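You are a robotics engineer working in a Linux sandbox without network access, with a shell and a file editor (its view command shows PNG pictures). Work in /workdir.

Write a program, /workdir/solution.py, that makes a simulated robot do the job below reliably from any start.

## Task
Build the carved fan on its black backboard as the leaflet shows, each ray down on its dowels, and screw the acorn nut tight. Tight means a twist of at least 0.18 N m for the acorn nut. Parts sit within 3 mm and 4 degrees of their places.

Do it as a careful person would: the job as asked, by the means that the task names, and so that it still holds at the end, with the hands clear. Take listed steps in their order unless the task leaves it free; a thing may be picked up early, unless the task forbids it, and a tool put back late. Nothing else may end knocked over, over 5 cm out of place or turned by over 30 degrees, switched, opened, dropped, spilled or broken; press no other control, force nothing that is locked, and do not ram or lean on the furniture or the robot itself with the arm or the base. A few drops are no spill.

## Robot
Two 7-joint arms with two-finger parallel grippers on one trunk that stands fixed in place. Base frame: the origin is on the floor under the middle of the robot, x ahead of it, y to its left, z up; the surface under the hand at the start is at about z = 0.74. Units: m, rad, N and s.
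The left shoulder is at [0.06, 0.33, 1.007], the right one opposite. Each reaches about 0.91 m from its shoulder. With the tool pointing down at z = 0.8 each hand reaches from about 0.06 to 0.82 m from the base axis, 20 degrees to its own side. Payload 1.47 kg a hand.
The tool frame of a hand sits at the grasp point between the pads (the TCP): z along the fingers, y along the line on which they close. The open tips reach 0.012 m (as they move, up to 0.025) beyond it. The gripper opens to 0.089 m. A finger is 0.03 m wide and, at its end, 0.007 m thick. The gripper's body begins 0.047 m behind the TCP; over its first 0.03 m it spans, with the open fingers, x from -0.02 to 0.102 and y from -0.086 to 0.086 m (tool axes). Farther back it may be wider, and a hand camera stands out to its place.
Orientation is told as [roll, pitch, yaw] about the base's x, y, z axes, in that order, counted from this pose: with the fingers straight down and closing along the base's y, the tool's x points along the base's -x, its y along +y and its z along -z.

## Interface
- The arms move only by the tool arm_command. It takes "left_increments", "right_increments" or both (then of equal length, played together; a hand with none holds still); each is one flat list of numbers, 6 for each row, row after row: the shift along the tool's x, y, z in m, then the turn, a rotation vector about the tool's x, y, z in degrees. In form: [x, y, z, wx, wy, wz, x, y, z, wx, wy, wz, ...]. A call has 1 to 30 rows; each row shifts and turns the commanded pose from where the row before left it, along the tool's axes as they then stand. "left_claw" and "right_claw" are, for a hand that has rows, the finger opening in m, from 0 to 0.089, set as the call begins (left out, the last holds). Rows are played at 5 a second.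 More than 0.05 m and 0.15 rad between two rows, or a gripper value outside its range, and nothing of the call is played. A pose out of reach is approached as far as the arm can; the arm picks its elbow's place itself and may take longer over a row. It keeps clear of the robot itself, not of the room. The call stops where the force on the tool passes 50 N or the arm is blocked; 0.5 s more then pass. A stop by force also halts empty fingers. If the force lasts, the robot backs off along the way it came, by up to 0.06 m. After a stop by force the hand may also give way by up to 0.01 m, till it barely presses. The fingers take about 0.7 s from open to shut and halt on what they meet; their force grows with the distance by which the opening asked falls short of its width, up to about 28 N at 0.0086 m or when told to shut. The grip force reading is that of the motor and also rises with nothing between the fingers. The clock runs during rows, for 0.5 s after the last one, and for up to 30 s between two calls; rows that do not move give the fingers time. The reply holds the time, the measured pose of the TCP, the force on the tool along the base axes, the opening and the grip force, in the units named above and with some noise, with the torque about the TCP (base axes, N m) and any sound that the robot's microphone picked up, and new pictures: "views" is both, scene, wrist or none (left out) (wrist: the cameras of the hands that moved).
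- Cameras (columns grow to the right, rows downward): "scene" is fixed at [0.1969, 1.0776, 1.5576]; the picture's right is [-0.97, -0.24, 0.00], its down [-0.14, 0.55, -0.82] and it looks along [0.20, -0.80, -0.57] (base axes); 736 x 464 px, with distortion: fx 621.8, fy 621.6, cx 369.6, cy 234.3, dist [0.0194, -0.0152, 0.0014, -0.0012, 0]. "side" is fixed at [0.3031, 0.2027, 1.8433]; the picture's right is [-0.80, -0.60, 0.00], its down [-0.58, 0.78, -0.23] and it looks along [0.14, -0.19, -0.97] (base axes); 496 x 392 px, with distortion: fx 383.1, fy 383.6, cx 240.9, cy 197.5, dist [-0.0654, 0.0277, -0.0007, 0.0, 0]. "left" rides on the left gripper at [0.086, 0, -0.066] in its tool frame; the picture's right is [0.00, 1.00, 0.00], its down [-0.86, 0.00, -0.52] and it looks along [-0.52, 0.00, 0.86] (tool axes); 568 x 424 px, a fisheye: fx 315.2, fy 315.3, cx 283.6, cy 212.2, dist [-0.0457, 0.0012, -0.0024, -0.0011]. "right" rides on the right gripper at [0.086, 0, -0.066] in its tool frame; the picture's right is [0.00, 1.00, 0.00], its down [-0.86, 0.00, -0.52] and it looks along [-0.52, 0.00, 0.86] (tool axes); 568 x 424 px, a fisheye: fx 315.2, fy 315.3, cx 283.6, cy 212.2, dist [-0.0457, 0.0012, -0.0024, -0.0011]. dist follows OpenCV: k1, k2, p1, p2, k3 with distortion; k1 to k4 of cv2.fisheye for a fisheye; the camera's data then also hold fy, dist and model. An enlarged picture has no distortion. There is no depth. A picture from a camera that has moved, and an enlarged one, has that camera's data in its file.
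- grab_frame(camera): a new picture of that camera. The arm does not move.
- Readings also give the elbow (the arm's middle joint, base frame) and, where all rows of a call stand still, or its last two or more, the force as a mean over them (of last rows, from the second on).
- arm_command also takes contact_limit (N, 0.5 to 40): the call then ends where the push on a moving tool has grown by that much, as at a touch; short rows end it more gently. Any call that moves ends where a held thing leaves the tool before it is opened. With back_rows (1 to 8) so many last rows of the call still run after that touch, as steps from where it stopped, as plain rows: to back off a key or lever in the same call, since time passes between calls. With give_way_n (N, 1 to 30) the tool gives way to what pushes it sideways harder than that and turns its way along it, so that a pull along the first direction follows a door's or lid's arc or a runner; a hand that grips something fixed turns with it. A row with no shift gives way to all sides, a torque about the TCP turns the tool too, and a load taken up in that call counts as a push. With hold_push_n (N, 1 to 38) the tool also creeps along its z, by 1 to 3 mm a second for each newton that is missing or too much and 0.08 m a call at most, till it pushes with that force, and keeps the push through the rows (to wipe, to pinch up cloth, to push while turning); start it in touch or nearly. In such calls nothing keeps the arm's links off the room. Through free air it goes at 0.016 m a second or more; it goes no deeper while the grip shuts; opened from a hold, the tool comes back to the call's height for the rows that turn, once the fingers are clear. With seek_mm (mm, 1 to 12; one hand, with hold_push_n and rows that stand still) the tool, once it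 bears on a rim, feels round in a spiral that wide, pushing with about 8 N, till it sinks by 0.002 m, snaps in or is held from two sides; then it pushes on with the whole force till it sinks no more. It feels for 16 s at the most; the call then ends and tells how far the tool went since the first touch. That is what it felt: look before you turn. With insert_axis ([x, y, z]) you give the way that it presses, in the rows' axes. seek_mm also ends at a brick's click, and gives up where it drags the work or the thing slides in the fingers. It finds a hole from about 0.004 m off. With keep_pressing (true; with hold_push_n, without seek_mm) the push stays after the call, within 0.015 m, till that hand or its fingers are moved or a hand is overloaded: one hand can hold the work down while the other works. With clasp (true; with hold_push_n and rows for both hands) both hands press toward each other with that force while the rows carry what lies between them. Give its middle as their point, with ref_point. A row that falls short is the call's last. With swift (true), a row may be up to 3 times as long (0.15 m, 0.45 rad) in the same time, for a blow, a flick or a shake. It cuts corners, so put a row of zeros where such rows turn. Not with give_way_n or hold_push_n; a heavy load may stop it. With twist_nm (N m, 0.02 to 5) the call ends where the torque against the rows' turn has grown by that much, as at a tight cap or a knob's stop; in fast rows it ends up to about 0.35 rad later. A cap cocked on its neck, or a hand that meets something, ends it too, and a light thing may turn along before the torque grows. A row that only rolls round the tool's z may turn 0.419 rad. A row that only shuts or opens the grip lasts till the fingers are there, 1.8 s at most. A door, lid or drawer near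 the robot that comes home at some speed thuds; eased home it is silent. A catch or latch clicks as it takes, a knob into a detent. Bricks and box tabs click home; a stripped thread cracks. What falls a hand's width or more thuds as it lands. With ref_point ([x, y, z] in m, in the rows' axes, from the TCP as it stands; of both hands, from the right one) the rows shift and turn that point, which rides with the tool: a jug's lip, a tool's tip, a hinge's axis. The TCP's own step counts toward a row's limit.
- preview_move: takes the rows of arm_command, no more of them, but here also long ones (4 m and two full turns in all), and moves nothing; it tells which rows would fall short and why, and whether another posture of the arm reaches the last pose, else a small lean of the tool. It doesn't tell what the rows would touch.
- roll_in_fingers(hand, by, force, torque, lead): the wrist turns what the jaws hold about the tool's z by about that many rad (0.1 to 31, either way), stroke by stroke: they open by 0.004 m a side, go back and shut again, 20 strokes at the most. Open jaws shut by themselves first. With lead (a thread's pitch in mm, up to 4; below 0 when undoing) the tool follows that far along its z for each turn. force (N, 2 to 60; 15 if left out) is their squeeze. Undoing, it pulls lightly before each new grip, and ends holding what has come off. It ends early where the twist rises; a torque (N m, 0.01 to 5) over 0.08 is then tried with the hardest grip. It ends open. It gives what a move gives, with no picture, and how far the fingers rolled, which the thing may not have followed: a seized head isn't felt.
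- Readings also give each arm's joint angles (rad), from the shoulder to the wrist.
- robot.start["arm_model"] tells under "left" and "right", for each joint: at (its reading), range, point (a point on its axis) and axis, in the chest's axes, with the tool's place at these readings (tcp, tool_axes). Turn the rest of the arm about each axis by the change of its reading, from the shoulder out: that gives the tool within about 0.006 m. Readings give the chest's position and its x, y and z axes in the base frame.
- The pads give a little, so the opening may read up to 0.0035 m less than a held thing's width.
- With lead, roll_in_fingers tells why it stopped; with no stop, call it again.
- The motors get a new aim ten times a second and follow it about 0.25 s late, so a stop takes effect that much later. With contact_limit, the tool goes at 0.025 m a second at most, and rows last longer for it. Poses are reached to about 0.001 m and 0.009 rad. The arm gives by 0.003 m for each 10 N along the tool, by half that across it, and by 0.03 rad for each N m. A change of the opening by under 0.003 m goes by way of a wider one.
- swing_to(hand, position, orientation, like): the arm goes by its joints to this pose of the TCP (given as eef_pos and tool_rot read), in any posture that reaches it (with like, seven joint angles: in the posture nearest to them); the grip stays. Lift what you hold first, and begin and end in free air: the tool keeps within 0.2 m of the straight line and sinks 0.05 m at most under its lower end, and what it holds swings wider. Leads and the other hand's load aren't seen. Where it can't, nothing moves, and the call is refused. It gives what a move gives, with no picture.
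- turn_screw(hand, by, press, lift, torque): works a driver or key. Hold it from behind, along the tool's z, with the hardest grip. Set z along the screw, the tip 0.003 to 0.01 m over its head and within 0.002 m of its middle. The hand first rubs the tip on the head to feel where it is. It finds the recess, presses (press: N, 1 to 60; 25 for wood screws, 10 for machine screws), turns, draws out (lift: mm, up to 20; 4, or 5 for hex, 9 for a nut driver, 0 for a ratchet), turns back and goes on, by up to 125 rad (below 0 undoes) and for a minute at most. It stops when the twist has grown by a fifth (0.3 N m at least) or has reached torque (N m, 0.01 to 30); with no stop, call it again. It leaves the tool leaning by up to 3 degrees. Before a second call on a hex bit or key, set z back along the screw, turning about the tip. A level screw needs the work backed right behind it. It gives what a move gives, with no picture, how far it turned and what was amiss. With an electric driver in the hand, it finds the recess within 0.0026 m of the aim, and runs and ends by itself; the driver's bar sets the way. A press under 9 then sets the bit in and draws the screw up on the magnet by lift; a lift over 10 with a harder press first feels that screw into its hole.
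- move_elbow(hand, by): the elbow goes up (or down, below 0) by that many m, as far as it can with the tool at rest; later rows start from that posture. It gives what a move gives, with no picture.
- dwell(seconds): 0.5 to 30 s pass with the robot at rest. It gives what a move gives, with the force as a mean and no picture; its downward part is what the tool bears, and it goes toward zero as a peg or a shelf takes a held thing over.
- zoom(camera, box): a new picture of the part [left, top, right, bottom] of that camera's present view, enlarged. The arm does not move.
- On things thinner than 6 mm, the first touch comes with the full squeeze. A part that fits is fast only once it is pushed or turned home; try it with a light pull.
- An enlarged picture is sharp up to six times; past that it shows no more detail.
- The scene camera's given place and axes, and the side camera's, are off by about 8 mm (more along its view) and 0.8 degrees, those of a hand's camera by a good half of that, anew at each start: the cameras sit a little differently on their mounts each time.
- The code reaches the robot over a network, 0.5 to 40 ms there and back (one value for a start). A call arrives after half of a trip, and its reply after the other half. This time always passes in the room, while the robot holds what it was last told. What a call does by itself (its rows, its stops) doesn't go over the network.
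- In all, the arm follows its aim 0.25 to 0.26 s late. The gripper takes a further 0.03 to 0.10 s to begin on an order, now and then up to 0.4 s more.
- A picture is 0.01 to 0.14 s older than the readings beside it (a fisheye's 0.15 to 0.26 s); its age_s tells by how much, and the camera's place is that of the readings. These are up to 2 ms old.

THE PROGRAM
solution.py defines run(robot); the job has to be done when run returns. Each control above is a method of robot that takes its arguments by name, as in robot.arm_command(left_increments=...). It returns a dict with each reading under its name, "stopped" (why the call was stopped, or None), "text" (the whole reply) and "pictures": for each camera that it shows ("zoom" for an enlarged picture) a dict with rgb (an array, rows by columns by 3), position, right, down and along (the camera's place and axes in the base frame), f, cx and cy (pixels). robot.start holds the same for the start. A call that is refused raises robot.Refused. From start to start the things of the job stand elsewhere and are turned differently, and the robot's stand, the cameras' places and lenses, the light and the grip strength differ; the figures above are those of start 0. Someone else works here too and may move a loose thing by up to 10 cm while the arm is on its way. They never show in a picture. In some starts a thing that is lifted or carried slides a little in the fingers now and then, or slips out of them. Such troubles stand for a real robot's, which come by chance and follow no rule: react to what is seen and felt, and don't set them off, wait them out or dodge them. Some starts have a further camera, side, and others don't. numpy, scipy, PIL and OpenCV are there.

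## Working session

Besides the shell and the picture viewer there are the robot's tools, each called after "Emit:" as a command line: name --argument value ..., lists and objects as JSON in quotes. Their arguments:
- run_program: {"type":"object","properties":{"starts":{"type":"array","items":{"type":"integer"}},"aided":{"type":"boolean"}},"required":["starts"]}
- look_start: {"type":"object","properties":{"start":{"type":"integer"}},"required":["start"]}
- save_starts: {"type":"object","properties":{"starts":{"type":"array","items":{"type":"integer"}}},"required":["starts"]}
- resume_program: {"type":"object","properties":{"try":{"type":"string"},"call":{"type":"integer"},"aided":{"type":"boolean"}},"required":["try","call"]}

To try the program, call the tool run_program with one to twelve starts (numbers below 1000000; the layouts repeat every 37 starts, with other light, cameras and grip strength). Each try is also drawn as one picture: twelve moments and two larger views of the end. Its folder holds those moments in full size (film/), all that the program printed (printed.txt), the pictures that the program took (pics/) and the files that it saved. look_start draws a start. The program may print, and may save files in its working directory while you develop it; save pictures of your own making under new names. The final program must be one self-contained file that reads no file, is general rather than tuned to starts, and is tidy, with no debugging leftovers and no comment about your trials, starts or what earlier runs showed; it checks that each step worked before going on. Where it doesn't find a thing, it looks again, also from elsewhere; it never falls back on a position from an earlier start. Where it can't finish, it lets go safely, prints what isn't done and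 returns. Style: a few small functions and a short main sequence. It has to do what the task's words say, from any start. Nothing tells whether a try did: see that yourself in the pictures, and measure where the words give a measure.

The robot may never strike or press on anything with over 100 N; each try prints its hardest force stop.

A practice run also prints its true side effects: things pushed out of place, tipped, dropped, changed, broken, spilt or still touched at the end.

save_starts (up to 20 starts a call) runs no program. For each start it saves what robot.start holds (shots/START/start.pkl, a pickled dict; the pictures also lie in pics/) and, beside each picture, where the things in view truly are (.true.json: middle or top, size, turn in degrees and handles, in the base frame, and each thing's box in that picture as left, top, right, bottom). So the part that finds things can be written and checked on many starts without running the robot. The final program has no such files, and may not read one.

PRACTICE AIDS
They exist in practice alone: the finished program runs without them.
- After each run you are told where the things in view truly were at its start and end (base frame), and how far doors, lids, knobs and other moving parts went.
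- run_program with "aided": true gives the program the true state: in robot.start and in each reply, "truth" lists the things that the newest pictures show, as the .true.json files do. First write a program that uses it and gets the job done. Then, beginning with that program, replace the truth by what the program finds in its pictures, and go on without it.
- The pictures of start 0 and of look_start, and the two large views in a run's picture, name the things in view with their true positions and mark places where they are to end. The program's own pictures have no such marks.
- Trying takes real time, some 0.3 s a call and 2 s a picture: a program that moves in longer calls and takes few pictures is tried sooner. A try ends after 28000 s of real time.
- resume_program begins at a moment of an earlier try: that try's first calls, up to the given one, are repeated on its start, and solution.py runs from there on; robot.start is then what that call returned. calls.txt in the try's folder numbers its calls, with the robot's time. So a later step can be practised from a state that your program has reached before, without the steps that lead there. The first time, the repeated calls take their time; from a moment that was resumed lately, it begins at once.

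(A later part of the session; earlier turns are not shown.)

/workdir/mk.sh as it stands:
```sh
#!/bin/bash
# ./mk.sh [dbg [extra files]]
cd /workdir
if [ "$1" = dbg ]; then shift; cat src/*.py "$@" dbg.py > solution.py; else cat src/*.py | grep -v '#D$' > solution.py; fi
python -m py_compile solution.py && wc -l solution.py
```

```bash
cd /workdir && cat src/d_bench.py src/e_plan.py
```

```text
# ---------------------------------------------------------------- finding things

MAP_CORNER, MAP_SIZE, MAP_PIXEL = np.array([-0.1, -1.1]), (600, 1100), 2 * MM


def relief(bodies, corner, size, pixel, floor):
    """A map of the heights of some bodies."""
    heights = np.full(size[::-1], floor, np.float32)
    for body in sorted(bodies, key=lambda body: body[:, 2].max()):
        plan = np.round((body[:, :2] - corner) / pixel).astype(np.int32)
        cv2.fillConvexPoly(heights, cv2.convexHull(plan), max(floor, body[:, 2].max()))
    return heights


class Bench:
    """What is known of the work: the board, its places and the parts that still lie about."""

    def __init__(self, robot):
        self.arms = [Arm(robot, side) for side in ("left", "right")]
        self.steps = leaflet()
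        self.slots = [slot for step in self.steps for slot in step]
        self.ready = []              # the arms whose cameras are calibrated
        self.board, self.parts = None, []
        self.plain = np.zeros(MAP_SIZE[::-1], np.uint8)      # where the pictures show a bare surface
        self.seen_on_table = []
        self.letdowns = []           # places where a part was expected in vain
        self.last_seen = None        # the place of the part in work

    @property
    def middle(self):
        return apply(self.board, BOARD_CENTRE)

    @property
    def boss(self):
        return apply(self.board, BOSS)

    def board_bodies(self):
        bodies = [BOARD_PLATE, BOSS]
        for slot in self.slots:
            bodies += [apply(slot.pose, slot.kind.solid)] if slot.filled else slot.pegs()
        return [apply(self.board, body) for body in bodies]

    def bodies(self, but):
        return self.board_bodies() + [part.body for part in self.parts if part is not but]

    def use(self, arm):
        for other in self.arms:
            if other is not arm:
                other.park()

    def nearest_arm(self, point):
        return min(self.ready or self.arms, key=lambda arm: norm(arm.shoulder - point))

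    def watch(self, arm, point, distance, swivel=np.pi, slant=0.0, across=np.eye(3)[:2]):
        """Bring an arm's camera to bear on a point. Tells whether it can."""
        pose = arm.viewpoint(point, distance, swivel, slant, across)
        if pose is not None:
            self.use(arm)
            arm.rise()
            arm.unwind()
            arm.travel(pose, opening=None if arm.load else OPEN)
        return pose is not None

    def overviews(self, points, swivel=np.pi):
        """Wide pictures of some points of the table, one after the other."""
        for point in points:
            arm = self.nearest_arm(point)
            if self.watch(arm, point, 0.3, swivel):
                yield point, arm.look()

    def locate_board(self):
        """Find the board roughly: in the first pictures, else from elsewhere."""
        points = [apply(turn(z=angle * DEG), [0.62, 0, TABLE]) for angle in (0, 30, -30, 60, -60)]
        first = [View(arm.lens, arm) for arm in self.arms]
        for views in itertools.chain([first], ([view] for _, view in self.overviews(points))):
            score, pose = find_board(views)
            if score > 0.45:
                self.board = pose
                return
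        raise Trouble("the backboard was not found")

    def calibrate(self, arm):
        """Learn from pictures of the board how the camera really sits on the hand."""
        views = []
        for swivel, slant, aside in ((110, 25, 0), (180, 5, 0.09), (180, 40, 0), (180, 5, -0.09), (250, 25, 0)):
            point = self.middle + apply(turn(z=heading(self.middle - arm.shoulder)), [0, aside, 0])
            if self.watch(arm, point, 0.21, swivel * DEG, slant * DEG):
                views.append(arm.zoom(apply(self.board, BOARD_PLATE)))
        if len(views) < 3:
            return False
        rough = self.board

        def placed(change):
            return nudged(rough, np.r_[change[6:9], 0, 0, change[9]], BOARD_CENTRE)

        def to_camera(change, view):
            return inverse(view.tool @ nudged(arm.stated_mount, change, np.zeros(3))) @ placed(change)

        fit = fit_edges(board_edges(self.slots), views, to_camera, [0.005] * 3 + [0.008] * 3 + [0.02, 0.02, 0.003, 0.1],
                        (30, 20, 12, 8, 5, 3, 3, 2, 1, 0.6))
        log("calibrated", arm.side, len(views), fit.change * 1000, fit.outline, fit.count)  #D
        if fit.good:
            arm.mount, self.board = nudged(arm.stated_mount, fit.change, np.zeros(3)), placed(fit.change)
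        return fit.good

    def fit_board(self, view, hidden_by, guess=None, wide=False):
        """The board's pose from one picture. If the fit is good, its place on the table is kept."""
        spread, spans = (4, 4, 1, 0.2, 0.2, 2), (6, 4, 3, 2, 1, 0.6)
        if wide:
            spread, spans = (20, 20, 1, 0.2, 0.2, 6), (20, 12, 8, 5, 3, 3, 2, 1, 0.6)
        fit = fit_pose(board_edges(self.slots), [view], self.board if guess is None else guess, BOARD_CENTRE,
                       spread, spans, hidden_by)
        self.last_fit = fit  #D
        if fit.good:
            self.board = shift(*fit.pose[:2, 3], self.board[2, 3]) @ turn(z=heading(fit.pose[:2, 0]))
        return fit

    def follow_board(self, arm):
        """Find the board anew from farther off, in case that it has moved."""
        for swivel, aside in ((180, 0), (140, 0.1), (220, -0.1)):
            if self.watch(arm, self.middle + [0, aside, 0], 0.28, swivel * DEG):
                view = arm.zoom(ring(0.22, *self.middle[[2, 0, 1]]))
                for guess in (self.board, find_board([view])[1]):
                    fit = self.fit_board(view, arm.load_bodies(), guess, wide=True)
                    log("  follow board %.2f %d" % (fit.outline, fit.count), fit.change * ([1000] * 3 + [1 / DEG] * 3))  #D
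                    if fit.good:
                        return
        raise Trouble("the backboard was lost from sight")

    def credible(self, part):
        """Whether a part that a picture suggests was seen well enough, and could be where it seems to be."""
        doubt = 0.15 * sum(norm(part.place[:2] - place[:2]) < 0.02 for place in self.letdowns)
        solids = [BOARD_PLATE, BOSS] + [apply(slot.pose, slot.kind.solid) for slot in self.slots if slot.filled]
        x, y, z = apply(inverse(self.board), part.place)
        beneath = relief(solids, np.array([x, y]) - 4 * MM, (9, 9), MM, -BOARD_THICKNESS).min()
        seated = any(slot.filled and norm([x, y, z] - apply(slot.pose, slot.kind.centre)) < 0.015 for slot in self.slots)
        return part.likelihood > 1.4 + doubt and z > beneath - 3 * MM and not seated

    def note(self, view, middle, heights=(0.006,), sought=None):
        """Bring the board's place and the list of loose parts up to date from a picture round a point."""
        watched = [part for part in self.parts if norm(part.place[:2] - middle[:2]) < 0.02]
        near = [part for part in self.parts if norm(part.place[:2] - middle[:2]) < 0.1]
        if norm(middle - self.middle) < 0.2:
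            self.fit_board(view, [part.body for part in near], wide=True)
            fit = self.last_fit  #D
            log("  note board %.2f %d" % (fit.outline, fit.count), fit.change * ([1000] * 3 + [1 / DEG] * 3))  #D
        kinds = [sought] + [slot.kind for slot in self.slots if not slot.filled]
        found = find_parts(view, middle, kinds, near, heights, self.credible)
        self.parts = distinct(found + [part for part in self.parts if part not in watched])
        self.seen_on_table += [part.body for part in found if part.merit > 1.8]
        rgb, seen = view.plan(MAP_CORNER, MAP_SIZE, MAP_PIXEL, TABLE)
        colours = cv2.GaussianBlur(np.log(rgb + 20), None, 1.0)
        around = cv2.circle(np.zeros_like(self.plain), np.int32((middle[:2] - MAP_CORNER) / MAP_PIXEL), 120, 1, -1)
        seen = cv2.erode(seen & around, np.ones((7, 7))) > 0
        self.plain[seen] = (cv2.morphologyEx(colours, cv2.MORPH_GRADIENT, np.ones((3, 3))).max(2) < 0.13)[seen]

    def vacant(self, kind):
        return [slot for slot in self.slots if slot.kind is kind and not slot.filled]

    def loose(self, kind):
        """The parts of a kind that lie about, the best seen first and no more than are needed."""
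        parts = sorted((part for part in self.parts if part.kind.upright is kind), key=lambda part: -part.likelihood)
        return parts[:len(self.vacant(kind))]

    def lacks(self, kind):
        return len(self.loose(kind)) < len(self.vacant(kind))

    def lookouts(self, depths, sides):
        frame = shift(*self.middle[:2], TABLE) @ turn(z=heading(self.middle))
        return [apply(frame, [depth, side, 0]) for side in sides for depth in depths]

    def survey(self):
        """Find the board, calibrate each camera on it and look over the table on that arm's side."""
        self.locate_board()
        for arm in sorted(self.arms, key=lambda arm: norm(arm.shoulder - self.middle)):
            if norm(arm.shoulder - self.middle) < 0.9 and self.calibrate(arm):
                self.ready.append(arm)
        if not self.ready:
            raise Trouble("the backboard could not be made out closely")
        self.seen_on_table.append(apply(self.board, BOARD_PLATE))
        self.last_seen = self.middle
        side = self.ready[-1].outward
        points = self.lookouts((0.1, -0.1), [side * 0.45, side * 0.22])
        points += self.lookouts([-0.12], [0]) + self.lookouts((-0.1, 0.1), [-side * 0.22, -side * 0.45])
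        for point, view in self.overviews(points):
            self.note(view, point)

    def search(self, kind, attempt):
        """Look till all parts of a kind are known: where the work last was, then farther off and from other sides."""
        near = np.r_[self.last_seen[:2], TABLE]
        points = [near] + self.lookouts((-0.22, -0.05, 0.13), np.arange(-3, 4) * 0.21)
        points.sort(key=lambda point: norm(point - near))
        for swivel in np.roll((120, 180, 240), -attempt):
            for point, view in self.overviews(points, swivel * DEG):
                heights = (0.006, 0.028, 0.048) if norm(point - self.middle) < 0.3 else (0.006,)
                self.note(view, point, heights, ON_EDGE.get(kind))
                log("  search", kind.name, point, [(str(p.place * 1000), "%.2f" % p.likelihood) for p in self.parts if p.kind.upright is kind])  #D
                if not self.lacks(kind):
                    return
        raise Trouble(f"a {kind.name} was not found")


# ---------------------------------------------------------------- choosing how to take a part

RELEASE = 6 * MM                 # by which the fingers open to let go
REGRIP_COST = 2.5
HAND = [[0.115, 0, -0.047], [0, 0.07, -0.047], [0, -0.07, -0.047]]       # its outermost points in the tool's frame
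WRIST = [[0.06, 0, -0.17], [0.12, 0, -0.27], [-0.06, 0, -0.27]]


@dataclass
class Move:
    cost: float
    arm: Arm
    pick: np.ndarray             # the tool's pose as the fingers shut
    opening: float               # of the fingers on the way there
    held: np.ndarray             # the part's pose in the tool's frame after that
    drop: np.ndarray = None      # the tool's pose for putting it down, where it needs a new grip


def grips(kind):
    """Ways to hold a part: their costs, the places gripped, and the tool's poses seen from there."""
    nut, options = kind is NUT, []
    tips = 5 * MM if nut else max(2 * MM, kind.height - 12 * MM)
    pitches = range(-15, 36, 5) if kind in PLATES else range(-20, 51, 10)
    for x, flip, pitch in itertools.product(kind.grips, (0, 180)[:2 - nut], pitches):
        place = shift(x, 0, kind.height / 2) @ turn(z=(flip + 90 * (kind is HUB)) * DEG)
        corner = np.sign(pitch) * 15 * MM
        tool = (shift(corner * (abs(pitch) / 45 - 1), 0, tips - kind.height / 2) @ turn(x=np.pi)
                @ turn(y=pitch * DEG) @ shift(corner, 0, -tip_depth(kind.width)))
        cost = abs(x - kind.grips[0]) / 0.06 + abs(pitch) / 50 + (pitch < 0) * 0.2 + flip / 600 * (kind is not HUB)
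        options.append((cost, place, tool))
    return [np.array(column) for column in zip(*options)]


def liberties(kind):
    """Ways to come at a part askew, for the fingers to put right: cost, turn, opening and lost depth.
    A nut that is put down a little tipped rights itself; one that stays on its side is only brought nearer."""
    if kind is NUT:
        return [(abs(tip) / 15, turn(z=spin * DEG) @ turn(y=tip * DEG), kind.width + 0.014, 0)
                for spin in range(0, 360, 15) for tip in (0, 25, -25, 90, -90)]
    options = []
    for room, roll, yaw in itertools.product((6, 3), (0, 6, -6, 12, -12), (0, 15, -15, 30, -30)):
        opening = kind.width / np.cos(yaw * DEG) + (30 * np.tan(abs(yaw) * DEG) + 2 * room) * MM
        cost = (6 - room) / 6 + abs(roll) / 12 + abs(yaw) / 15
        if opening < OPEN:
            options.append((cost, turn(z=yaw * DEG) @ turn(x=roll * DEG), opening, kind.width / 2 * abs(roll) * DEG))
    return options


def covered(bodies):
    """The map of the table that shows where some bodies lie."""
    return relief(bodies, MAP_CORNER, MAP_SIZE, MAP_PIXEL, 0) > 0


def room(free):
    """How far each place on that map lies inside a free area."""
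    return cv2.distanceTransform(np.uint8(free), cv2.DIST_L2, 3) * MAP_PIXEL


def effort(bench, arm, hand=HAND):
    """A function that gives the cost of reaching down to tool poses. Whatever is not seen to be bare
    outside the area of the work is taken to rise steeply, and the hand is kept off it."""
    clutter = cv2.morphologyEx(cv2.morphologyEx(1 - bench.plain, cv2.MORPH_CLOSE, disc(19)), cv2.MORPH_OPEN, disc(13))
    inside = room(clutter & ~covered([np.vstack(bench.seen_on_table)]))
    things = cv2.dilate(relief(bench.bodies(None), MAP_CORNER, MAP_SIZE, MAP_PIXEL, TABLE), disc(21))
    heights = np.maximum(TABLE + 0.06 * (inside > 0) + 1.7 * inside, things)

    def cost(poses):
        points = np.insert(hand, 3, 1, axis=1) @ poses.swapaxes(-1, -2)
        cell = np.clip((points[..., :2] - MAP_CORNER) / MAP_PIXEL, 0, np.subtract(MAP_SIZE, 1)).astype(int)
        depth = (heights[cell[..., 1], cell[..., 0]] - points[..., 2]).max(-1)
        return arm.column_strain(poses) + np.clip(depth / 0.015, 0, 5)
    return cost


def intrusion(bodies, floor, middle, margin=1):
    """A function that tells how deep the hand reaches into some bodies at each of some tool poses."""
    corner = middle[:2] - 0.25
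    heights = cv2.dilate(relief(bodies, corner, (500, 500), MM, floor), np.ones((2 * margin + 1, 2 * margin + 1)))

    def depth(poses, opening):
        fingers = [(x, side * (opening / 2 + out), tip_depth(opening) - back) for x, side, out, back in
                   itertools.product(np.linspace(-0.015, 0.015, 7), (1, -1), (0, 0.0035, 0.007), (0, 0.008, 0.016, 0.024))]
        hand = np.array(fingers + list(itertools.product((-0.025, 0.06, 0.105), (-0.03, 0, 0.03), [-0.042])))
        points = hand @ poses[:, :3, :3].transpose(0, 2, 1) + poses[:, None, :3, 3]
        return (sample(heights, (points[..., :2] - corner) / MM, floor) - points[..., 2]).max(1)
    return depth


def pick_options(bench, part, arm):
    """For each grip, the best way for an arm to take a part as it lies."""
    costs, places, tools = grips(part.kind)
    depth = intrusion(bench.bodies(part), max(TABLE, part.body[:, 2].min()), part.place)
    moves, reaching = [Move(np.inf, arm, None, 0, None) for _ in costs], effort(bench, arm)
    for extra, skew, opening, lost in liberties(part.kind):
        picks = part.pose @ places @ skew @ tools
        gripped = picks @ inverse(places @ tools)
        rise = np.maximum(np.maximum(depth(picks, opening), depth(picks, part.kind.width + 3 * MM)) + 0.5 * MM, 0)
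        picks[:, 2, 3] += rise
        total = costs + extra + rise / 0.003 + 2 * (1 + picks[:, 2, 2]) + reaching(picks)
        for index, cost in enumerate(np.where(rise + lost < 8.5 * MM, total, np.inf)):
            if cost < moves[index].cost:
                moves[index] = Move(cost, arm, picks[index], opening, inverse(picks[index]) @ gripped[index])
    return moves


def fouling(bench, seats, width, margin=1):
    """How deep the fingers reach into what is on the board, shut and letting go, at each of some tool poses."""
    depth = intrusion(bench.board_bodies(), TABLE, bench.middle, margin)
    return np.maximum(depth(seats, width), depth(seats, width + RELEASE))


def seat_costs(bench, slot, kind, arm):
    """For each grip, what it costs an arm to set a part into its place or, if it is upset, to tip it over."""
    _, places, tools = grips(kind)
    goal = bench.board @ slot.pose
    if kind is not slot.kind:
        return np.where((kind.rest @ places @ tools)[:, 2, 2] < -np.cos(MOST_LEAN), 0, np.inf)
    if slot.kind is NUT:
        upright = tools[:, 2, 2] < -0.999
        return np.where(upright, arm.strain(arm.posed(goal[:3, 3], (0, 0), np.pi)), np.inf)
    seats = goal @ places @ tools
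    blocked, narrow = (fouling(bench, seats, slot.kind.width, margin) > 0 for margin in (1, 5))
    return np.where(blocked, np.inf, arm.column_strain(seats) + 0.4 * narrow)


def seating(board, slot, arm):
    """The tool's pose that has the held part in its place; with the nut, it stands upright and free to roll."""
    place = board @ slot.pose
    if slot.kind is not NUT:
        return place @ inverse(arm.load.pose)
    upright = arm.posed(place[:3, 3], (0, 0), np.pi)
    return shift(*(place - upright @ arm.load.pose)[:3, 3]) @ upright


def suits(bench, arm, seat):
    """Whether the part can go down to its place as it now sits in the fingers."""
    log("   fouling %.1f strain %.2f" % (1000 * fouling(bench, seat[None], arm.opening)[0], arm.strain(seat)))  #D
    return fouling(bench, seat[None], arm.opening)[0] < 2 * MM


def resting_pose(bench, arm):
    """The tool's pose that sets the held part down on a free spot near by; None if there is none."""
    drops = free_spots(bench, arm.load) @ arm.load.kind.rest @ inverse(arm.load.pose)
    costs = effort(bench, arm, HAND + WRIST)(drops) + norm(drops[:, :3, 3] - arm.pose[:3, 3])
    return drops[costs.argmin()] if np.isfinite(costs).any() else None


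def free_spots(bench, part):
    """Poses on the table in which a part would lie flat with room for the fingers."""
    from_parts, from_edges = (0.022, 0.008) if part.kind in PLATES else (0.06, 0.035) if part.kind is NUT else (0.035, 0.015)
    fitting = np.uint8((room(~covered(bench.bodies(part))) > from_parts) & (room(bench.plain) > from_edges)
                       & covered([np.vstack(bench.seen_on_table)]))
    places = np.argwhere(fitting[::8, ::8].T) * 8 * MAP_PIXEL + MAP_CORNER
    probes, spots = rim_probes(part.kind.upright)[0], []
    for angle in range(0, 360, 30):
        pose = shift(z=TABLE) @ turn(z=angle * DEG) @ shift(*-part.kind.centre[:2])
        if len(places):
            fits = sample(fitting, (places[:, None] + apply(pose, probes)[:, :2] - MAP_CORNER) / MAP_PIXEL).all(1)
            spots += [shift(*place) @ pose for place in places[fits]]
    return np.reshape(spots, (-1, 4, 4))


def ways_out(bench, part):
    """Short shifts along the table, those first that bring a part most into the open."""
    bodies = [body for body in bench.bodies(part) if body[:, 2].max() > part.body[:, 2].min() + 3 * MM]
    space = np.minimum(room(~covered(bodies) & covered([np.vstack(bench.seen_on_table)])), 0.015)
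    ways = apply(turn(z=heading(part.pose[:2, 0])), ring(0.035, 0, corners=8))
    clear = [sample(space, ((part.body + share * ways[:, None])[..., :2] - MAP_CORNER) / MAP_PIXEL).mean(1)
             for share in (0.3, 0.6, 1)]
    return ways[np.argsort(-np.sum(clear, 0))]


def plan_move(bench, part, slot, arms):
    """How one of some arms takes a part: for its place or, where no grip suits both ends, for a free spot."""
    seats = {arm: seat_costs(bench, slot, part.kind, arm) for arm in bench.ready}
    picks = {arm: pick_options(bench, part, arm) for arm in arms}
    moves = [replace(move, cost=move.cost + seat) for arm in arms for move, seat in zip(picks[arm], seats[arm])
             if part.kind is not NUT or np.isfinite(move.cost) and move.pick[2, 2] < -0.999 and part.pose[2, 2] > 0.99]
    if min((move.cost for move in moves), default=np.inf) > REGRIP_COST:
        costs, places, tools = grips(part.kind)
        spots = free_spots(bench, part)
        drops = spots[:, None] @ places @ tools
        strains = {arm: effort(bench, arm)(drops) for arm in bench.ready}
        onward = np.min([(strains[arm] + costs + seats[arm]).min(1) for arm in bench.ready], axis=0)
        onward += REGRIP_COST + norm(spots[:, :3, 3] - bench.middle)
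        for arm in arms if len(spots) else []:
            for move, drop, total in zip(picks[arm], drops.swapaxes(0, 1), strains[arm].T + onward):
                moves.append(replace(move, cost=move.cost + total.min(), drop=drop[total.argmin()]))
    best = min(moves, key=lambda move: move.cost, default=None)
    return best if best and np.isfinite(best.cost) else None
```

```bash
cd /workdir && cat src/f_act.py; cat dbg.py; cat rep2.py
```

```text
# ---------------------------------------------------------------- taking and placing

def choose(bench, slot):
    """The part for a place and the move that takes it: one that has fallen onto the board,
    else the one that suits this place and its twin best."""
    parts, board = bench.loose(slot.kind), apply(bench.board, BOARD_PLATE)
    parts = [part for part in parts if overlap(part.body, board, 0)] or parts
    slots = bench.vacant(slot.kind)[:len(parts)]
    moves = [[plan_move(bench, part, place, bench.ready) for part in parts] for place in slots]
    best = linear_sum_assignment([[move.cost if move else 99 for move in row] for row in moves])[1][0]
    return parts[best], moves[0][best]


def examine(bench, slot, attempt):
    """Look closely at the part for a place, from its side and from where it would be taken.
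    Returns the arm that looked and the part, which is None if it wasn't there."""
    known, move = choose(bench, slot)
    arm, bench.last_seen = move.arm if move else bench.nearest_arm(known.place), known.place
    log("take", slot.kind.name, slot.angle, arm.side, known.place * 1000, *(("cost %.1f" % move.cost, "STAGE" * (move.drop is not None)) if move else ["NO MOVE STAGE"]), "UPSET" * (known.kind is not slot.kind))  #D
    swivel, slant = arm.stance(move.pick)[1] if move else np.pi, (35, 27, 42)[attempt % 3] * DEG
    bench.watch(arm, known.place, 0.2, swivel, slant, known.pose[:3, 1:2].T)
    views = [arm.zoom(ring(0.1, *known.place[[2, 0, 1]]))]
    bench.note(views[0], known.place, [known.place[2] - known.kind.centre[2] - TABLE], known.kind)
    part = next((part for part in bench.parts if part.kind.upright is slot.kind and overlap(part.body, known.body)), None)
    move = part and plan_move(bench, part, slot, [arm])
    if move and not arm.travel(lifted(move.pick, 0.05), opening=move.opening + 0.02):
        views.append(arm.zoom(part.body))
    fit = part and best_posture(part, views, 1.9)
    if not fit or fit.merit < 1.5:
        log("  not there", fit and fit.merit)  #D
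        bench.letdowns.append(known.place)
        return arm, None
    log("  fit %.2f %.2f" % (fit.outline, fit.holes), apply(fit.pose, part.kind.centre) * 1000, "tilt %.0f" % (np.arccos(fit.pose[2, 2]) / DEG), "views", len(views))  #D
    part.pose = fit.pose
    part.kind = turned_up(part, views)
    if part.kind is NUT and part.pose[2, 2] > np.cos(13 * DEG):
        part.pose = shift(*part.place - NUT.centre)
    return arm, part


def take(bench, slot, attempt):
    """Grip the part for a place. Returns the move that was made, or None."""
    arm, part = examine(bench, slot, attempt)
    move = part and plan_move(bench, part, slot, [arm])
    if move and reach_down(arm, move):
        arm.squeeze(0)
        arm.load = Part(part.kind, inverse(arm.pose) @ lifted(arm.pose @ move.held, (move.pick - arm.pose)[2, 3]))
        log("  grip %.1f" % (arm.opening * 1000), "pitch %.0f" % (np.arcsin(inverse(move.held)[2, 0]) / DEG), "flip" * int(move.held[0, 0] < -0.1), "cost %.1f open %.0f" % (move.cost, move.opening * 1000), "STAGE" * (move.drop is not None), "UPSET" * (part.kind is not slot.kind))  #D
        if arm.holding:
            bench.parts.remove(part)
            return move
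        let_go(arm, move.opening)
    if part and attempt:
        drag(bench, arm, part, attempt)
    return None


def drag(bench, arm, part, attempt):
    """Draw a part that the fingers can't get round into the open, with their shut tips on its back."""
    costs, places, tools = grips(part.kind)
    presses = lifted(part.pose @ places @ tools, part.kind.height)
    costs = costs + effort(bench, arm)(presses)
    press, way = presses[costs.argmin()], ways_out(bench, part)[attempt // 2 % 3]
    arm.rise()
    if costs.min() < np.inf and not arm.travel(lifted(press, 0.03), opening=0):
        if arm.glide([lifted(press, -0.022)], 0.003, contact_limit=3):
            arm.glide([shift(*way) @ arm.pose], 0.005, hold_push_n=3)
            log("  DRAG", way * 1000, (arm.pose - press)[:3, 3] * 1000, arm.read("wrist_force"))  #D
        arm.glide([lifted(arm.pose, 0.03)], 0.01)


def reach_down(arm, move):
    """Lower the open fingers round a part, gently. Tells whether they got deep enough."""
    if gap(arm.aim, lifted(move.pick, 0.05)) > 0.025 and arm.travel(lifted(move.pick, 0.05)):
        return False
    arm.glide([lifted(move.pick, 0.025)], 0.015, opening=move.opening)
    unloaded = np.array(arm.read("wrist_torque"))
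    touched = arm.glide([lifted(move.pick, 0.012), move.pick], 0.004, contact_limit=5)
    log("  down", (arm.pose[:3, 3] - move.pick[:3, 3]) * 1000, "touched" * bool(touched))  #D
    if touched and 4.5 * MM < (arm.pose - move.pick)[2, 3] < 9.5 * MM:
        step_off(arm, move, unloaded)
        touched = arm.glide([move.pick], 0.002, contact_limit=5)
        log("  down again", (arm.pose[:3, 3] - move.pick[:3, 3]) * 1000, "touched" * bool(touched))  #D
    deep = (arm.pose - move.pick)[2, 3] < 5.5 * MM
    if touched:
        arm.play([lifted(arm.aim, MM)])
    return deep


def step_off(arm, move, unloaded):
    """One finger stands on an edge beside the part: feel which, and shove the part away from the edge with it."""
    height = (arm.pose - move.pick)[2, 3]
    arm.play([lifted(arm.aim, -2 * MM)] * 3)
    across = arm.aim[:3, 1] * [1, 1, 0]
    side = np.sign((arm.read("wrist_torque") - unloaded) @ np.cross(across, [0, 0, 1]))
    log("  step off", across * side, (arm.read("wrist_torque") - unloaded) @ np.cross(across, [0, 0, 1]), arm.read("wrist_force"))  #D
    move.pick = shift(*-0.014 * side * across) @ move.pick
    arm.play(line(lifted(arm.aim, MM), lifted(move.pick, height - MM), 0.002), contact_limit=8)


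def let_go(arm, opening):
    arm.squeeze(min(opening, OPEN))
    arm.load = None


def put_down(bench, move):
    """Lay the held part on the table, to be taken anew; if it has slipped out, note where."""
    arm = move.arm
    for drop in (move.drop, resting_pose(bench, arm), move.pick):
        if drop is not None and arm.holding and not arm.travel(lifted(drop, max(drop[2, 3] - TABLE, 0.03))):
            arm.glide([lifted(drop, -0.01)], 0.003, contact_limit=3)
            if arm.pose[2, 3] < drop[2, 3] + 0.018:
                break
    bench.last_seen = apply(arm.pose, arm.load.place)
    log("  put down" if arm.holding else "  LOST", bench.last_seen * 1000, arm.opening)  #D
    let_go(arm, arm.load.kind.width + (0.016 if arm.holding else 0))
    arm.glide([arm.pose @ shift(z=-0.03)], 0.01)


def sight(bench, arm, slot):
    """Measure the held part and the board in one picture. Returns the tool's pose for seating it, or None."""
    kind, held = slot.kind, arm.load.pose
    view = arm.zoom(np.vstack([*arm.load_bodies(), apply(bench.board @ slot.pose, kind.solid), bench.boss]))
    spread = (3, 1.5, 1.5, 1, 2, 0.1) if kind is NUT else (5, 1.5, 3, 1.5, 6, 4)
    fits = [fit_pose(part_edges(kind, held), [view], arm.pose, np.array([0, 0, 0.018]), spread, spans)
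            for spans in ((4, 2.5, 1.5, 1, 0.6), (12, 8, 5, 4, 2.5, 1.5, 1, 0.6))]
    part = max(fits, key=lambda fit: fit.merit)
    log("  sight part %.2f %.2f" % (part.outline, part.holes), part.change * ([1000] * 3 + [1 / DEG] * 3))  #D
    if not part.good:
        return None
    arm.load.pose = inverse(arm.pose) @ part.pose @ held
    board = bench.fit_board(view, arm.load_bodies())
    log("        board %.2f %d" % (board.outline, board.count), board.change * ([1000] * 3 + [1 / DEG] * 3))  #D
    if not board.good:
        bench.follow_board(arm)
        return None
    return seating(board.pose, slot, arm)


def line_up(arm, slot, goal):
    """Bring the holes just over their dowels' tips. Tells whether the way there was free."""
    tips = STUD_TOP if slot.kind in (HUB, NUT) else max(body[:, 2].max() for body in slot.pegs())
    over = lifted(goal, tips - slot.kind.level + 3 * MM)
    holes = apply(arm.load.pose, slot.kind.marks)
    if arm.glide([lifted(goal, arm.pose[2, 3] - goal[2, 3]), over], 0.005, contact_limit=4):
        return False
    for _ in range(3):
        log("   aim %.2f" % (1000 * norm((apply(arm.pose, holes) - apply(over, holes))[:, :2]).max()))  #D
        if norm((apply(arm.pose, holes) - apply(over, holes))[:, :2]).max() > 0.9 * MM:
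            arm.glide([over], 0.001)
        else:
            break
    return True


def lower(arm, goal):
    """Move straight down till the part bears. Tells whether it is in its seat, or the nut on its stud."""
    for limit in (5, 10):
        depth = arm.pose[2, 3] - goal[2, 3] + 3 * MM
        arm.play(line(arm.aim, lifted(arm.aim, -depth), 0.002), contact_limit=limit)
        height = arm.pose[2, 3] - goal[2, 3]
        log("  lowered", (arm.pose[:3, 3] - goal[:3, 3]) * 1000, rotation_vector(arm.pose @ inverse(goal)) / DEG, arm.reading[f"{arm.side}_wrist_force"], arm.reading[f"{arm.side}_wrist_torque"])  #D
        if arm.load.kind is NUT:
            return height < 10 * MM
        if not 1.5 * MM < height < 7 * MM:
            break
    return height < 3.5 * MM


def seat(bench, arm, slot):
    """Set the held part onto its dowels, feeling about if they don't take it. Tells whether it went down."""
    beside, above = slot.offset(bench.board, arm.pose @ arm.load.pose)
    if beside < 4 * MM and above < (10 if slot.kind is NUT else 3) * MM:
        return True
    height = STUD_TOP - slot.kind.level + (0.022 if slot.kind is NUT else 0.01)
    for x, y in ((0, 0), (0, 0), (0, 0), (1.3, 0), (-1.3, 0), (0, 1.3), (0, -1.3)):
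        hover = lifted(seating(bench.board, slot, arm), height)
        if gap(arm.aim, hover) < 0.06:
            arm.glide([lifted(arm.pose, max(hover[2, 3] - arm.pose[2, 3], 0)), hover], 0.006)
        else:
            arm.travel(hover)
        goal = sight(bench, arm, slot) if arm.holding else None
        if not arm.holding or goal is not None and not suits(bench, arm, goal):
            return False
        if goal is not None and line_up(arm, slot, goal @ shift(x * MM, y * MM)) and lower(arm, goal):
            return arm.holding
    return False


def measure(bench, arm, slot):
    """Look at a part that was let go in its place. Returns its pose and how far above its seat it is, or None."""
    body = apply(bench.board @ slot.pose, slot.kind.solid)
    view = arm.zoom(np.vstack([body, bench.boss]))
    board = bench.fit_board(view, [body])
    spread = (0.5, 0.5, 4, 1, 1, 0.1) if slot.kind is NUT else (2, 2, 4, 3, 3, 2)
    fit = fit_part(Part(slot.kind, board.pose @ slot.pose), [view], spread, (4, 2.5, 1.5, 1, 0.6))
    beside, above = slot.offset(board.pose, fit.pose)
    log("  inspect %.2f %.2f board %.2f %d" % (fit.outline, fit.holes, board.outline, board.count), np.array([beside, above]) * 1000, board.change * ([1000] * 3 + [1 / DEG] * 3))  #D
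    bench.last_seen = body.mean(0)
    return above if fit.outline > 0.5 and beside < 3 * MM else np.inf


def draw_back(arm):
    arm.glide([lifted(arm.pose, 0.045)], 0.012)
    arm.glide([shift(*-0.04 * arm.aim[:2, 0]) @ raised(arm.aim)], 0.02, opening=OPEN)


def release(bench, arm, slot):
    """Let go of a seated part and draw back. Tells whether it lies down in its place."""
    let_go(arm, arm.opening + RELEASE)
    draw_back(arm)
    return measure(bench, arm, slot) < 3 * MM


def screw(bench, arm, slot):
    """Turn the nut down its stud, looking between the turns. Tells whether it ended tight on the hub."""
    grip_height, arm.load = arm.load.pose[2, 3], None
    for by, twist in ((6, 0.27), (15, 0.27), (12, 0.27), (6, 0.27), (4, 0.26), (4, 0.24), (6, 0.22), (12, 0.21)):
        tight = arm.roll(by, twist)
        above = measure(bench, arm, slot)
        log("   tool", (arm.pose - bench.board @ slot.pose)[:3, 3] * 1000, grip_height * 1000, np.array(arm.stance(arm.pose)[0]) / DEG, "board", bench.board[:3, 3] * 1000, heading(bench.board[:2, 0]) / DEG)  #D
        if above == np.inf or tight and above < 2.5 * MM:
            draw_back(arm)
            return above < np.inf
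        point = apply(bench.board @ slot.pose, [0, 0, above + grip_height])
        arm.glide([arm.posed(point, (0, 0), arm.stance(arm.pose)[1])], 0.001)
    raise Trouble("the acorn nut did not come tight")


def fill(bench, slot):
    """Fetch a part and set it into its place, as often as it takes."""
    for attempt in range(20):
        if attempt or bench.lacks(slot.kind):
            bench.search(slot.kind, attempt)
        move = take(bench, slot, attempt)
        try:
            if move and move.drop is None and move.arm.load.kind is slot.kind and seat(bench, move.arm, slot):
                slot.filled = (screw if slot.kind is NUT else release)(bench, move.arm, slot)
        finally:
            if move and move.arm.load:
                put_down(bench, move)
        if slot.filled:
            return
    raise Trouble(f"the {slot.kind.name} could not be set in its place")


def run(robot):
    bench = Bench(robot)
    BENCH.append(bench)  #D
    try:
        bench.survey()
        log("survey: missing", [kind.name for kind in PLATES + [NUT] if bench.lacks(kind)], len(bench.parts))  #D
        for slot in bench.slots:
            fill(bench, slot)
    except (Trouble, robot.Refused) as trouble:
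        print(f"Not done: {trouble}.")
    bench.use(None)


# ---- development wrapper
import pickle as _pickle, time as _time, traceback as _tb
np.set_printoptions(precision=1,suppress=True,linewidth=220)
BENCH=[]; _LOG=[]
def _kn(k): return k.name+('' if k.upright is k else '/down' if len(k.holes) else '/edge')
def log(*a):
    _LOG.append('#%d '%(len(REC.calls)-1+REC.base)+' '.join('%.3f'%x if isinstance(x,float) else str(x) for x in a))
class _Rec:
    def __init__(s, robot):
        s._r=robot; s.start=RESUME[0] if 'RESUME' in globals() else robot.start; s.base=s.start.get('_base',0); s.Refused=robot.Refused; s.calls=[('start',{},s._slim(s.start))]; s.states={}
    def _slim(s,r):
        d=dict(r)
        if d.get('pictures'):
            d['pictures']={c:dict(p,rgb=cv2.imencode('.png',p['rgb'])[1]) if c not in('scene','side') else {k:v for k,v in p.items() if k!='rgb'} for c,p in d['pictures'].items()}
        return d
    def __getattr__(s,n):
        def f(**k):
            if BENCH and BENCH[0].board is not None:
                b=BENCH[0]; s.states[len(s.calls)]=dict(board=b.board.copy(),filled=[x.filled for x in b.slots],parts=[(_kn(p.kind),p.pose.copy(),p.merit) for p in b.parts],mounts=[a.mount for a in b.arms],stated=[a.stated_mount for a in b.arms],ready=[a.side for a in b.ready],loads=[a.load and (_kn(a.load.kind),a.load.pose.copy()) for a in b.arms])
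            try: r=getattr(s._r,n)(**k)
            except s.Refused as e:
                s.calls.append((n,k,{'refused':str(e)})); log('REFUSED',n,e); raise
            s.calls.append((n,k,s._slim(r)))
            if n not in('zoom','grab_frame','arm_command'): log(' *',n,k if n!='swing_to' else k['hand'],r.get('stopped'),{a:b for a,b in r.items() if not a.startswith(('left','right','chest','text','pictures','truth','stopped'))})
            elif r.get('stopped') and 'by as much as was asked' not in r['stopped']: log(' * STOP',r['stopped'])
            for a in r:
                if 'sound' in a or 'heard' in a or 'micro' in a: log(' * SOUND',a,r[a])
            return r
        return f
_run=run
def run(robot):
    global REC
    REC=_Rec(robot); t0=_time.time(); c0=_time.process_time()
    try: _run(REC)
    except Exception: print(_tb.format_exc()[-900:]); log(_tb.format_exc())
    finally:
        _pickle.dump(REC.calls,open('calls.pkl','wb')); _pickle.dump(REC.states,open('states.pkl','wb'))
        if BENCH: _pickle.dump(([a.mount for a in BENCH[0].arms],BENCH[0].board,BENCH[0].plain,BENCH[0].seen_on_table),open('cal.pkl','wb'))
        open('log.txt','w').write('\n'.join(_LOG)+'\n'); print('real %.0f cpu %.0f'%(_time.time()-t0,_time.process_time()-c0))
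"""per drop: number of takes till seated"""
import sys,glob,re
for d in sorted(glob.glob(f'/workdir/runs/{sys.argv[1]}_start*')):
    L=open(d+'/log.txt').read().split('\n'); out=[]; cur=None
    for l in L:
        if 'DROP' in l: cur=[l.split()[0],l.split('DROP ')[1].split(' 0.')[0].replace(' ray','').replace('walnut','w'),'']; out.append(cur)
        if cur is None: continue
        for k,c in ((' take ','t'),('DRAG','D'),('step off','S'),('  search','.'),('NO MOVE','N'),('put down','p'),('LOST','L'),('  grip','g'),('UPSET','U'),('not there','?'),('touched','x'),('inspect','I'),('TROUBLE','!!'),('follow board','F'),('short of','s')):
            if k in l: cur[2]+=c
    print(d.split('/')[-1])
    for c in out:
        s=re.sub(r'I+(tg|\.*t.*g)?$','I',c[2])
        if not re.fullmatch(r'L\.t(gp\.t)?gI',s): print('  ',c[0],c[1],c[2][:110])
    print('   of',len(out))
```

```bash
cd /workdir && ./mk.sh dbg x_drop.py && mkdir -p src_021 && cp src/* src_021/
```

```text
1547 solution.py
```

Emit:
run_program --starts '[3,6,11,12,14]'

```text
start 3: the program ran to its end; ended at 1288 s after 404 calls; force stops 0; side effects: none; picture: runs/021_start3/film.png
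truly, at the start (base frame, m): half-round backboard middle [0.709, 0.13, 0.774], turned -90.0 degrees; shortest walnut ray middle [0.733, 0.327, 0.756], turned 0.0 degrees; short walnut ray middle [0.798, 0.492, 0.756], turned -49.0 degrees; long walnut ray middle [0.587, 0.388, 0.756], turned 0.0 degrees; longest walnut ray middle [0.594, 0.51, 0.756], turned 0.0 degrees; long walnut ray middle [0.587, 0.449, 0.756], turned 0.0 degrees; short walnut ray middle [0.58, 0.327, 0.756], turned 0.0 degrees; shortest walnut ray middle [0.733, 0.388, 0.756], turned 0.0 degrees; short lime ray middle [0.704, -0.129, 0.756], turned 0.0 degrees; middle cherry ray middle [0.529, 0.042, 0.747], turned -60.0 degrees; long lime ray middle [0.611, -0.295, 0.753], turned 161.0 degrees; long lime ray middle [0.578, -0.191, 0.756], turned 0.0 degrees; middle cherry ray middle [0.532, -0.104, 0.756], turned 28.0 degrees; short lime ray middle [0.704, -0.067, 0.756], turned 0.0 degrees; half-round hub middle [0.748, -0.222, 0.755], turned -90.0 degrees; acorn nut middle [0.832, -0.212, 0.756], turned -123.0 degrees
truly, at the end (base frame, m): half-round backboard middle [0.709, 0.13, 0.774], turned -90.0 degrees; shortest walnut ray middle [0.638, 0.039, 0.767], turned -78.0 degrees; short walnut ray middle [0.68, 0.051, 0.767], turned -52.0 degrees; long walnut ray middle [0.714, 0.178, 0.767], turned 26.0 degrees; longest walnut ray middle [0.594, 0.51, 0.756], turned 0.0 degrees; long walnut ray middle [0.692, 0.177, 0.789], turned -17.0 degrees; short walnut ray middle [0.679, 0.209, 0.767], turned 52.0 degrees; shortest walnut ray middle [0.638, 0.221, 0.767], turned 78.0 degrees; short lime ray middle [0.704, -0.129, 0.756], turned 0.0 degrees; middle cherry ray middle [0.529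, 0.042, 0.747], turned -60.0 degrees; long lime ray middle [0.611, -0.295, 0.753], turned 161.0 degrees; long lime ray middle [0.578, -0.191, 0.756], turned 0.0 degrees; middle cherry ray middle [0.532, -0.104, 0.756], turned 28.0 degrees; short lime ray middle [0.704, -0.067, 0.756], turned 0.0 degrees; half-round hub middle [0.748, -0.222, 0.755], turned -90.0 degrees; acorn nut middle [0.832, -0.212, 0.756], turned -123.0 degrees
a long walnut ray was not found
real 2080 cpu 555

start 6: the program ran to its end; ended at 877 s after 254 calls; force stops 0; side effects: none; picture: runs/021_start6/film.png
truly, at the start (base frame, m): half-round backboard middle [0.709, 0.13, 0.774], turned -90.0 degrees; shortest walnut ray middle [0.733, 0.327, 0.756], turned 0.0 degrees; short walnut ray middle [0.74, 0.449, 0.756], turned 0.0 degrees; long walnut ray middle [0.587, 0.388, 0.756], turned 0.0 degrees; longest walnut ray middle [0.594, 0.51, 0.756], turned 0.0 degrees; long walnut ray middle [0.587, 0.449, 0.756], turned 0.0 degrees; short walnut ray middle [0.58, 0.327, 0.756], turned 0.0 degrees; shortest walnut ray middle [0.733, 0.388, 0.756], turned 0.0 degrees; short lime ray middle [0.558, -0.363, 0.747], turned 8.0 degrees; middle cherry ray middle [0.525, 0.079, 0.747], turned -108.0 degrees; long lime ray middle [0.578, -0.253, 0.756], turned 0.0 degrees; long lime ray middle [0.564, -0.141, 0.756], turned -175.0 degrees; middle cherry ray middle [0.843, -0.178, 0.747], turned 139.0 degrees; short lime ray middle [0.704, -0.067, 0.756], turned 0.0 degrees; half-round hub middle [0.748, -0.222, 0.755], turned -90.0 degrees; acorn nut middle [0.682, -0.222, 0.765], turned -90.0 degrees
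truly, at the end (base frame, m): half-round backboard middle [0.708, 0.127, 0.774], turned -89.0 degrees; shortest walnut ray middle [0.638, 0.035, 0.767], turned -77.0 degrees; short walnut ray middle [0.678, 0.205, 0.767], turned 53.0 degrees; long walnut ray middle [0.587, 0.388, 0.756], turned 0.0 degrees; longest walnut ray middle [0.594, 0.51, 0.756], turned 0.0 degrees; long walnut ray middle [0.587, 0.449, 0.756], turned 0.0 degrees; short walnut ray middle [0.833, -0.016, 0.747], turned 78.0 degrees; shortest walnut ray middle [0.635, 0.216, 0.767], turned 79.0 degrees; short lime ray middle [0.558, -0.363, 0.747], turned 8.0 degrees; middle cherry ray middle [0.525, 0.079, 0.747], turned -108.0 degrees; long lime ray middle [0.578, -0.253, 0.756], turned 0.0 degrees; long lime ray middle [0.564, -0.141, 0.756], turned -175.0 degrees; middle cherry ray middle [0.843, -0.178, 0.747], turned 139.0 degrees; short lime ray middle [0.704, -0.067, 0.756], turned 0.0 degrees; half-round hub middle [0.748, -0.222, 0.755], turned -90.0 degrees; acorn nut middle [0.682, -0.222, 0.765], turned -90.0 degrees
the short walnut ray could not be set in its place
real 1509 cpu 465

start 11: the program ran to its end; ended at 1255 s after 331 calls; force stops 0; side effects: none; picture: runs/021_start11/film.png
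truly, at the start (base frame, m): half-round backboard middle [0.609, 0.03, 0.774], turned -90.0 degrees; shortest walnut ray middle [0.633, 0.227, 0.756], turned 0.0 degrees; short walnut ray middle [0.737, 0.334, 0.751], turned 96.0 degrees; long walnut ray middle [0.487, 0.288, 0.756], turned 0.0 degrees; longest walnut ray middle [0.538, 0.409, 0.756], turned -6.0 degrees; long walnut ray middle [0.453, 0.354, 0.756], turned -3.0 degrees; short walnut ray middle [0.43, 0.152, 0.752], turned 106.0 degrees; shortest walnut ray middle [0.634, 0.317, 0.756], turned -57.0 degrees; short lime ray middle [0.604, -0.232, 0.756], turned 1.0 degrees; middle cherry ray middle [0.47, -0.172, 0.756], turned 1.0 degrees; long lime ray middle [0.4, -0.363, 0.752], turned 94.0 degrees; long lime ray middle [0.475, -0.254, 0.756], turned 164.0 degrees; middle cherry ray middle [0.428, 0.004, 0.747], turned -127.0 degrees; short lime ray middle [0.603, -0.17, 0.756], turned 1.0 degrees; half-round hub middle [0.611, -0.375, 0.755], turned -111.0 degrees; acorn nut middle [0.736, -0.302, 0.756], turned -126.0 degrees
truly, at the end (base frame, m): half-round backboard middle [0.609, 0.03, 0.774], turned -91.0 degrees; shortest walnut ray middle [0.536, -0.061, 0.767], turned -79.0 degrees; short walnut ray middle [0.58, 0.108, 0.767], turned 51.0 degrees; long walnut ray middle [0.6, 0.053, 0.782], turned -46.0 degrees; longest walnut ray middle [0.538, 0.409, 0.756], turned -6.0 degrees; long walnut ray middle [0.614, 0.077, 0.767], turned 25.0 degrees; short walnut ray middle [0.578, -0.048, 0.767], turned -52.0 degrees; shortest walnut ray middle [0.537, 0.122, 0.767], turned 78.0 degrees; short lime ray middle [0.604, -0.232, 0.756], turned 1.0 degrees; middle cherry ray middle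 [0.47, -0.172, 0.756], turned 1.0 degrees; long lime ray middle [0.4, -0.363, 0.752], turned 94.0 degrees; long lime ray middle [0.475, -0.254, 0.756], turned 164.0 degrees; middle cherry ray middle [0.428, 0.004, 0.747], turned -127.0 degrees; short lime ray middle [0.603, -0.17, 0.756], turned 1.0 degrees; half-round hub middle [0.611, -0.375, 0.755], turned -111.0 degrees; acorn nut middle [0.736, -0.302, 0.756], turned -126.0 degrees
a long walnut ray was not found
real 2106 cpu 674

start 12: the program ran to its end; ended at 1522 s after 421 calls; force stops 0; side effects: none; picture: runs/021_start12/film.png
truly, at the start (base frame, m): half-round backboard middle [0.71, -0.07, 0.774], turned -90.0 degrees; shortest walnut ray middle [0.79, 0.176, 0.756], turned 9.0 degrees; short walnut ray middle [0.752, 0.274, 0.756], turned -175.0 degrees; long walnut ray middle [0.587, 0.188, 0.756], turned 0.0 degrees; longest walnut ray middle [0.594, 0.31, 0.756], turned 0.0 degrees; long walnut ray middle [0.587, 0.249, 0.756], turned 0.0 degrees; short walnut ray middle [0.58, 0.127, 0.756], turned 0.0 degrees; shortest walnut ray middle [0.533, -0.078, 0.747], turned 127.0 degrees; short lime ray middle [0.828, -0.3, 0.752], turned -14.0 degrees; middle cherry ray middle [0.529, -0.206, 0.753], turned -86.0 degrees; long lime ray middle [0.586, -0.422, 0.756], turned 165.0 degrees; long lime ray middle [0.65, -0.572, 0.747], turned 179.0 degrees; middle cherry ray middle [0.571, -0.329, 0.756], turned 0.0 degrees; short lime ray middle [0.704, -0.267, 0.756], turned 0.0 degrees; half-round hub middle [0.743, -0.489, 0.753], turned -171.0 degrees; acorn nut middle [0.826, -0.396, 0.756], turned -93.0 degrees
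truly, at the end (base frame, m): half-round backboard middle [0.71, -0.07, 0.774], turned -90.0 degrees; shortest walnut ray middle [0.638, 0.022, 0.767], turned 78.0 degrees; short walnut ray middle [0.68, 0.009, 0.767], turned 52.0 degrees; long walnut ray middle [0.714, -0.023, 0.767], turned 26.0 degrees; longest walnut ray middle [0.594, 0.31, 0.756], turned 0.0 degrees; long walnut ray middle [0.632, 0.144, 0.762], turned 8.0 degrees; short walnut ray middle [0.68, -0.149, 0.767], turned -52.0 degrees; shortest walnut ray middle [0.638, -0.161, 0.767], turned -78.0 degrees; short lime ray middle [0.828, -0.3, 0.752], turned -14.0 degrees; middle cherry ray middle [0.529, -0.206, 0.753], turned -86.0 degrees; long lime ray middle [0.586, -0.422, 0.756], turned 165.0 degrees; long lime ray middle [0.65, -0.572, 0.747], turned 179.0 degrees; middle cherry ray middle [0.571, -0.329, 0.756], turned 0.0 degrees; short lime ray middle [0.704, -0.267, 0.756], turned 0.0 degrees; half-round hub middle [0.743, -0.489, 0.753], turned -171.0 degrees; acorn nut middle [0.826, -0.396, 0.756], turned -93.0 degrees
a long walnut ray was not found
real 2449 cpu 798

start 14: the program ran to its end; ended at 1312 s after 369 calls; force stops 0; side effects: none; picture: runs/021_start14/film.png
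truly, at the start (base frame, m): half-round backboard middle [0.709, 0.08, 0.774], turned -90.0 degrees; shortest walnut ray middle [0.733, 0.277, 0.756], turned 0.0 degrees; short walnut ray middle [0.847, 0.421, 0.753], turned 177.0 degrees; long walnut ray middle [0.578, 0.325, 0.756], turned 179.0 degrees; longest walnut ray middle [0.594, 0.46, 0.756], turned 0.0 degrees; long walnut ray middle [0.587, 0.399, 0.756], turned 0.0 degrees; short walnut ray middle [0.58, 0.277, 0.756], turned 0.0 degrees; shortest walnut ray middle [0.75, 0.333, 0.756], turned -3.0 degrees; short lime ray middle [0.835, -0.165, 0.747], turned -51.0 degrees; middle cherry ray middle [0.571, -0.117, 0.756], turned 0.0 degrees; long lime ray middle [0.617, -0.35, 0.754], turned -77.0 degrees; long lime ray middle [0.578, -0.241, 0.756], turned 0.0 degrees; middle cherry ray middle [0.512, -0.35, 0.754], turned -108.0 degrees; short lime ray middle [0.704, -0.117, 0.756], turned 0.0 degrees; half-round hub middle [0.714, -0.225, 0.755], turned 166.0 degrees; acorn nut middle [0.538, -0.167, 0.765], turned 24.0 degrees
truly, at the end (base frame, m): half-round backboard middle [0.709, 0.08, 0.774], turned -90.0 degrees; shortest walnut ray middle [0.638, 0.171, 0.767], turned 78.0 degrees; short walnut ray middle [0.68, 0.159, 0.767], turned 52.0 degrees; long walnut ray middle [0.714, 0.127, 0.767], turned 25.0 degrees; longest walnut ray middle [0.594, 0.46, 0.756], turned 0.0 degrees; long walnut ray middle [0.665, 0.242, 0.76], turned -6.0 degrees; short walnut ray middle [0.678, 0.001, 0.767], turned -53.0 degrees; shortest walnut ray middle [0.637, -0.01, 0.767], turned -78.0 degrees; short lime ray middle [0.835, -0.165, 0.747], turned -51.0 degrees; middle cherry ray middle [0.571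, -0.117, 0.756], turned 0.0 degrees; long lime ray middle [0.617, -0.35, 0.754], turned -77.0 degrees; long lime ray middle [0.578, -0.241, 0.756], turned 0.0 degrees; middle cherry ray middle [0.512, -0.35, 0.754], turned -108.0 degrees; short lime ray middle [0.704, -0.117, 0.756], turned 0.0 degrees; half-round hub middle [0.714, -0.225, 0.755], turned 166.0 degrees; acorn nut middle [0.538, -0.167, 0.765], turned 24.0 degrees
a long walnut ray was not found
real 2117 cpu 685
```

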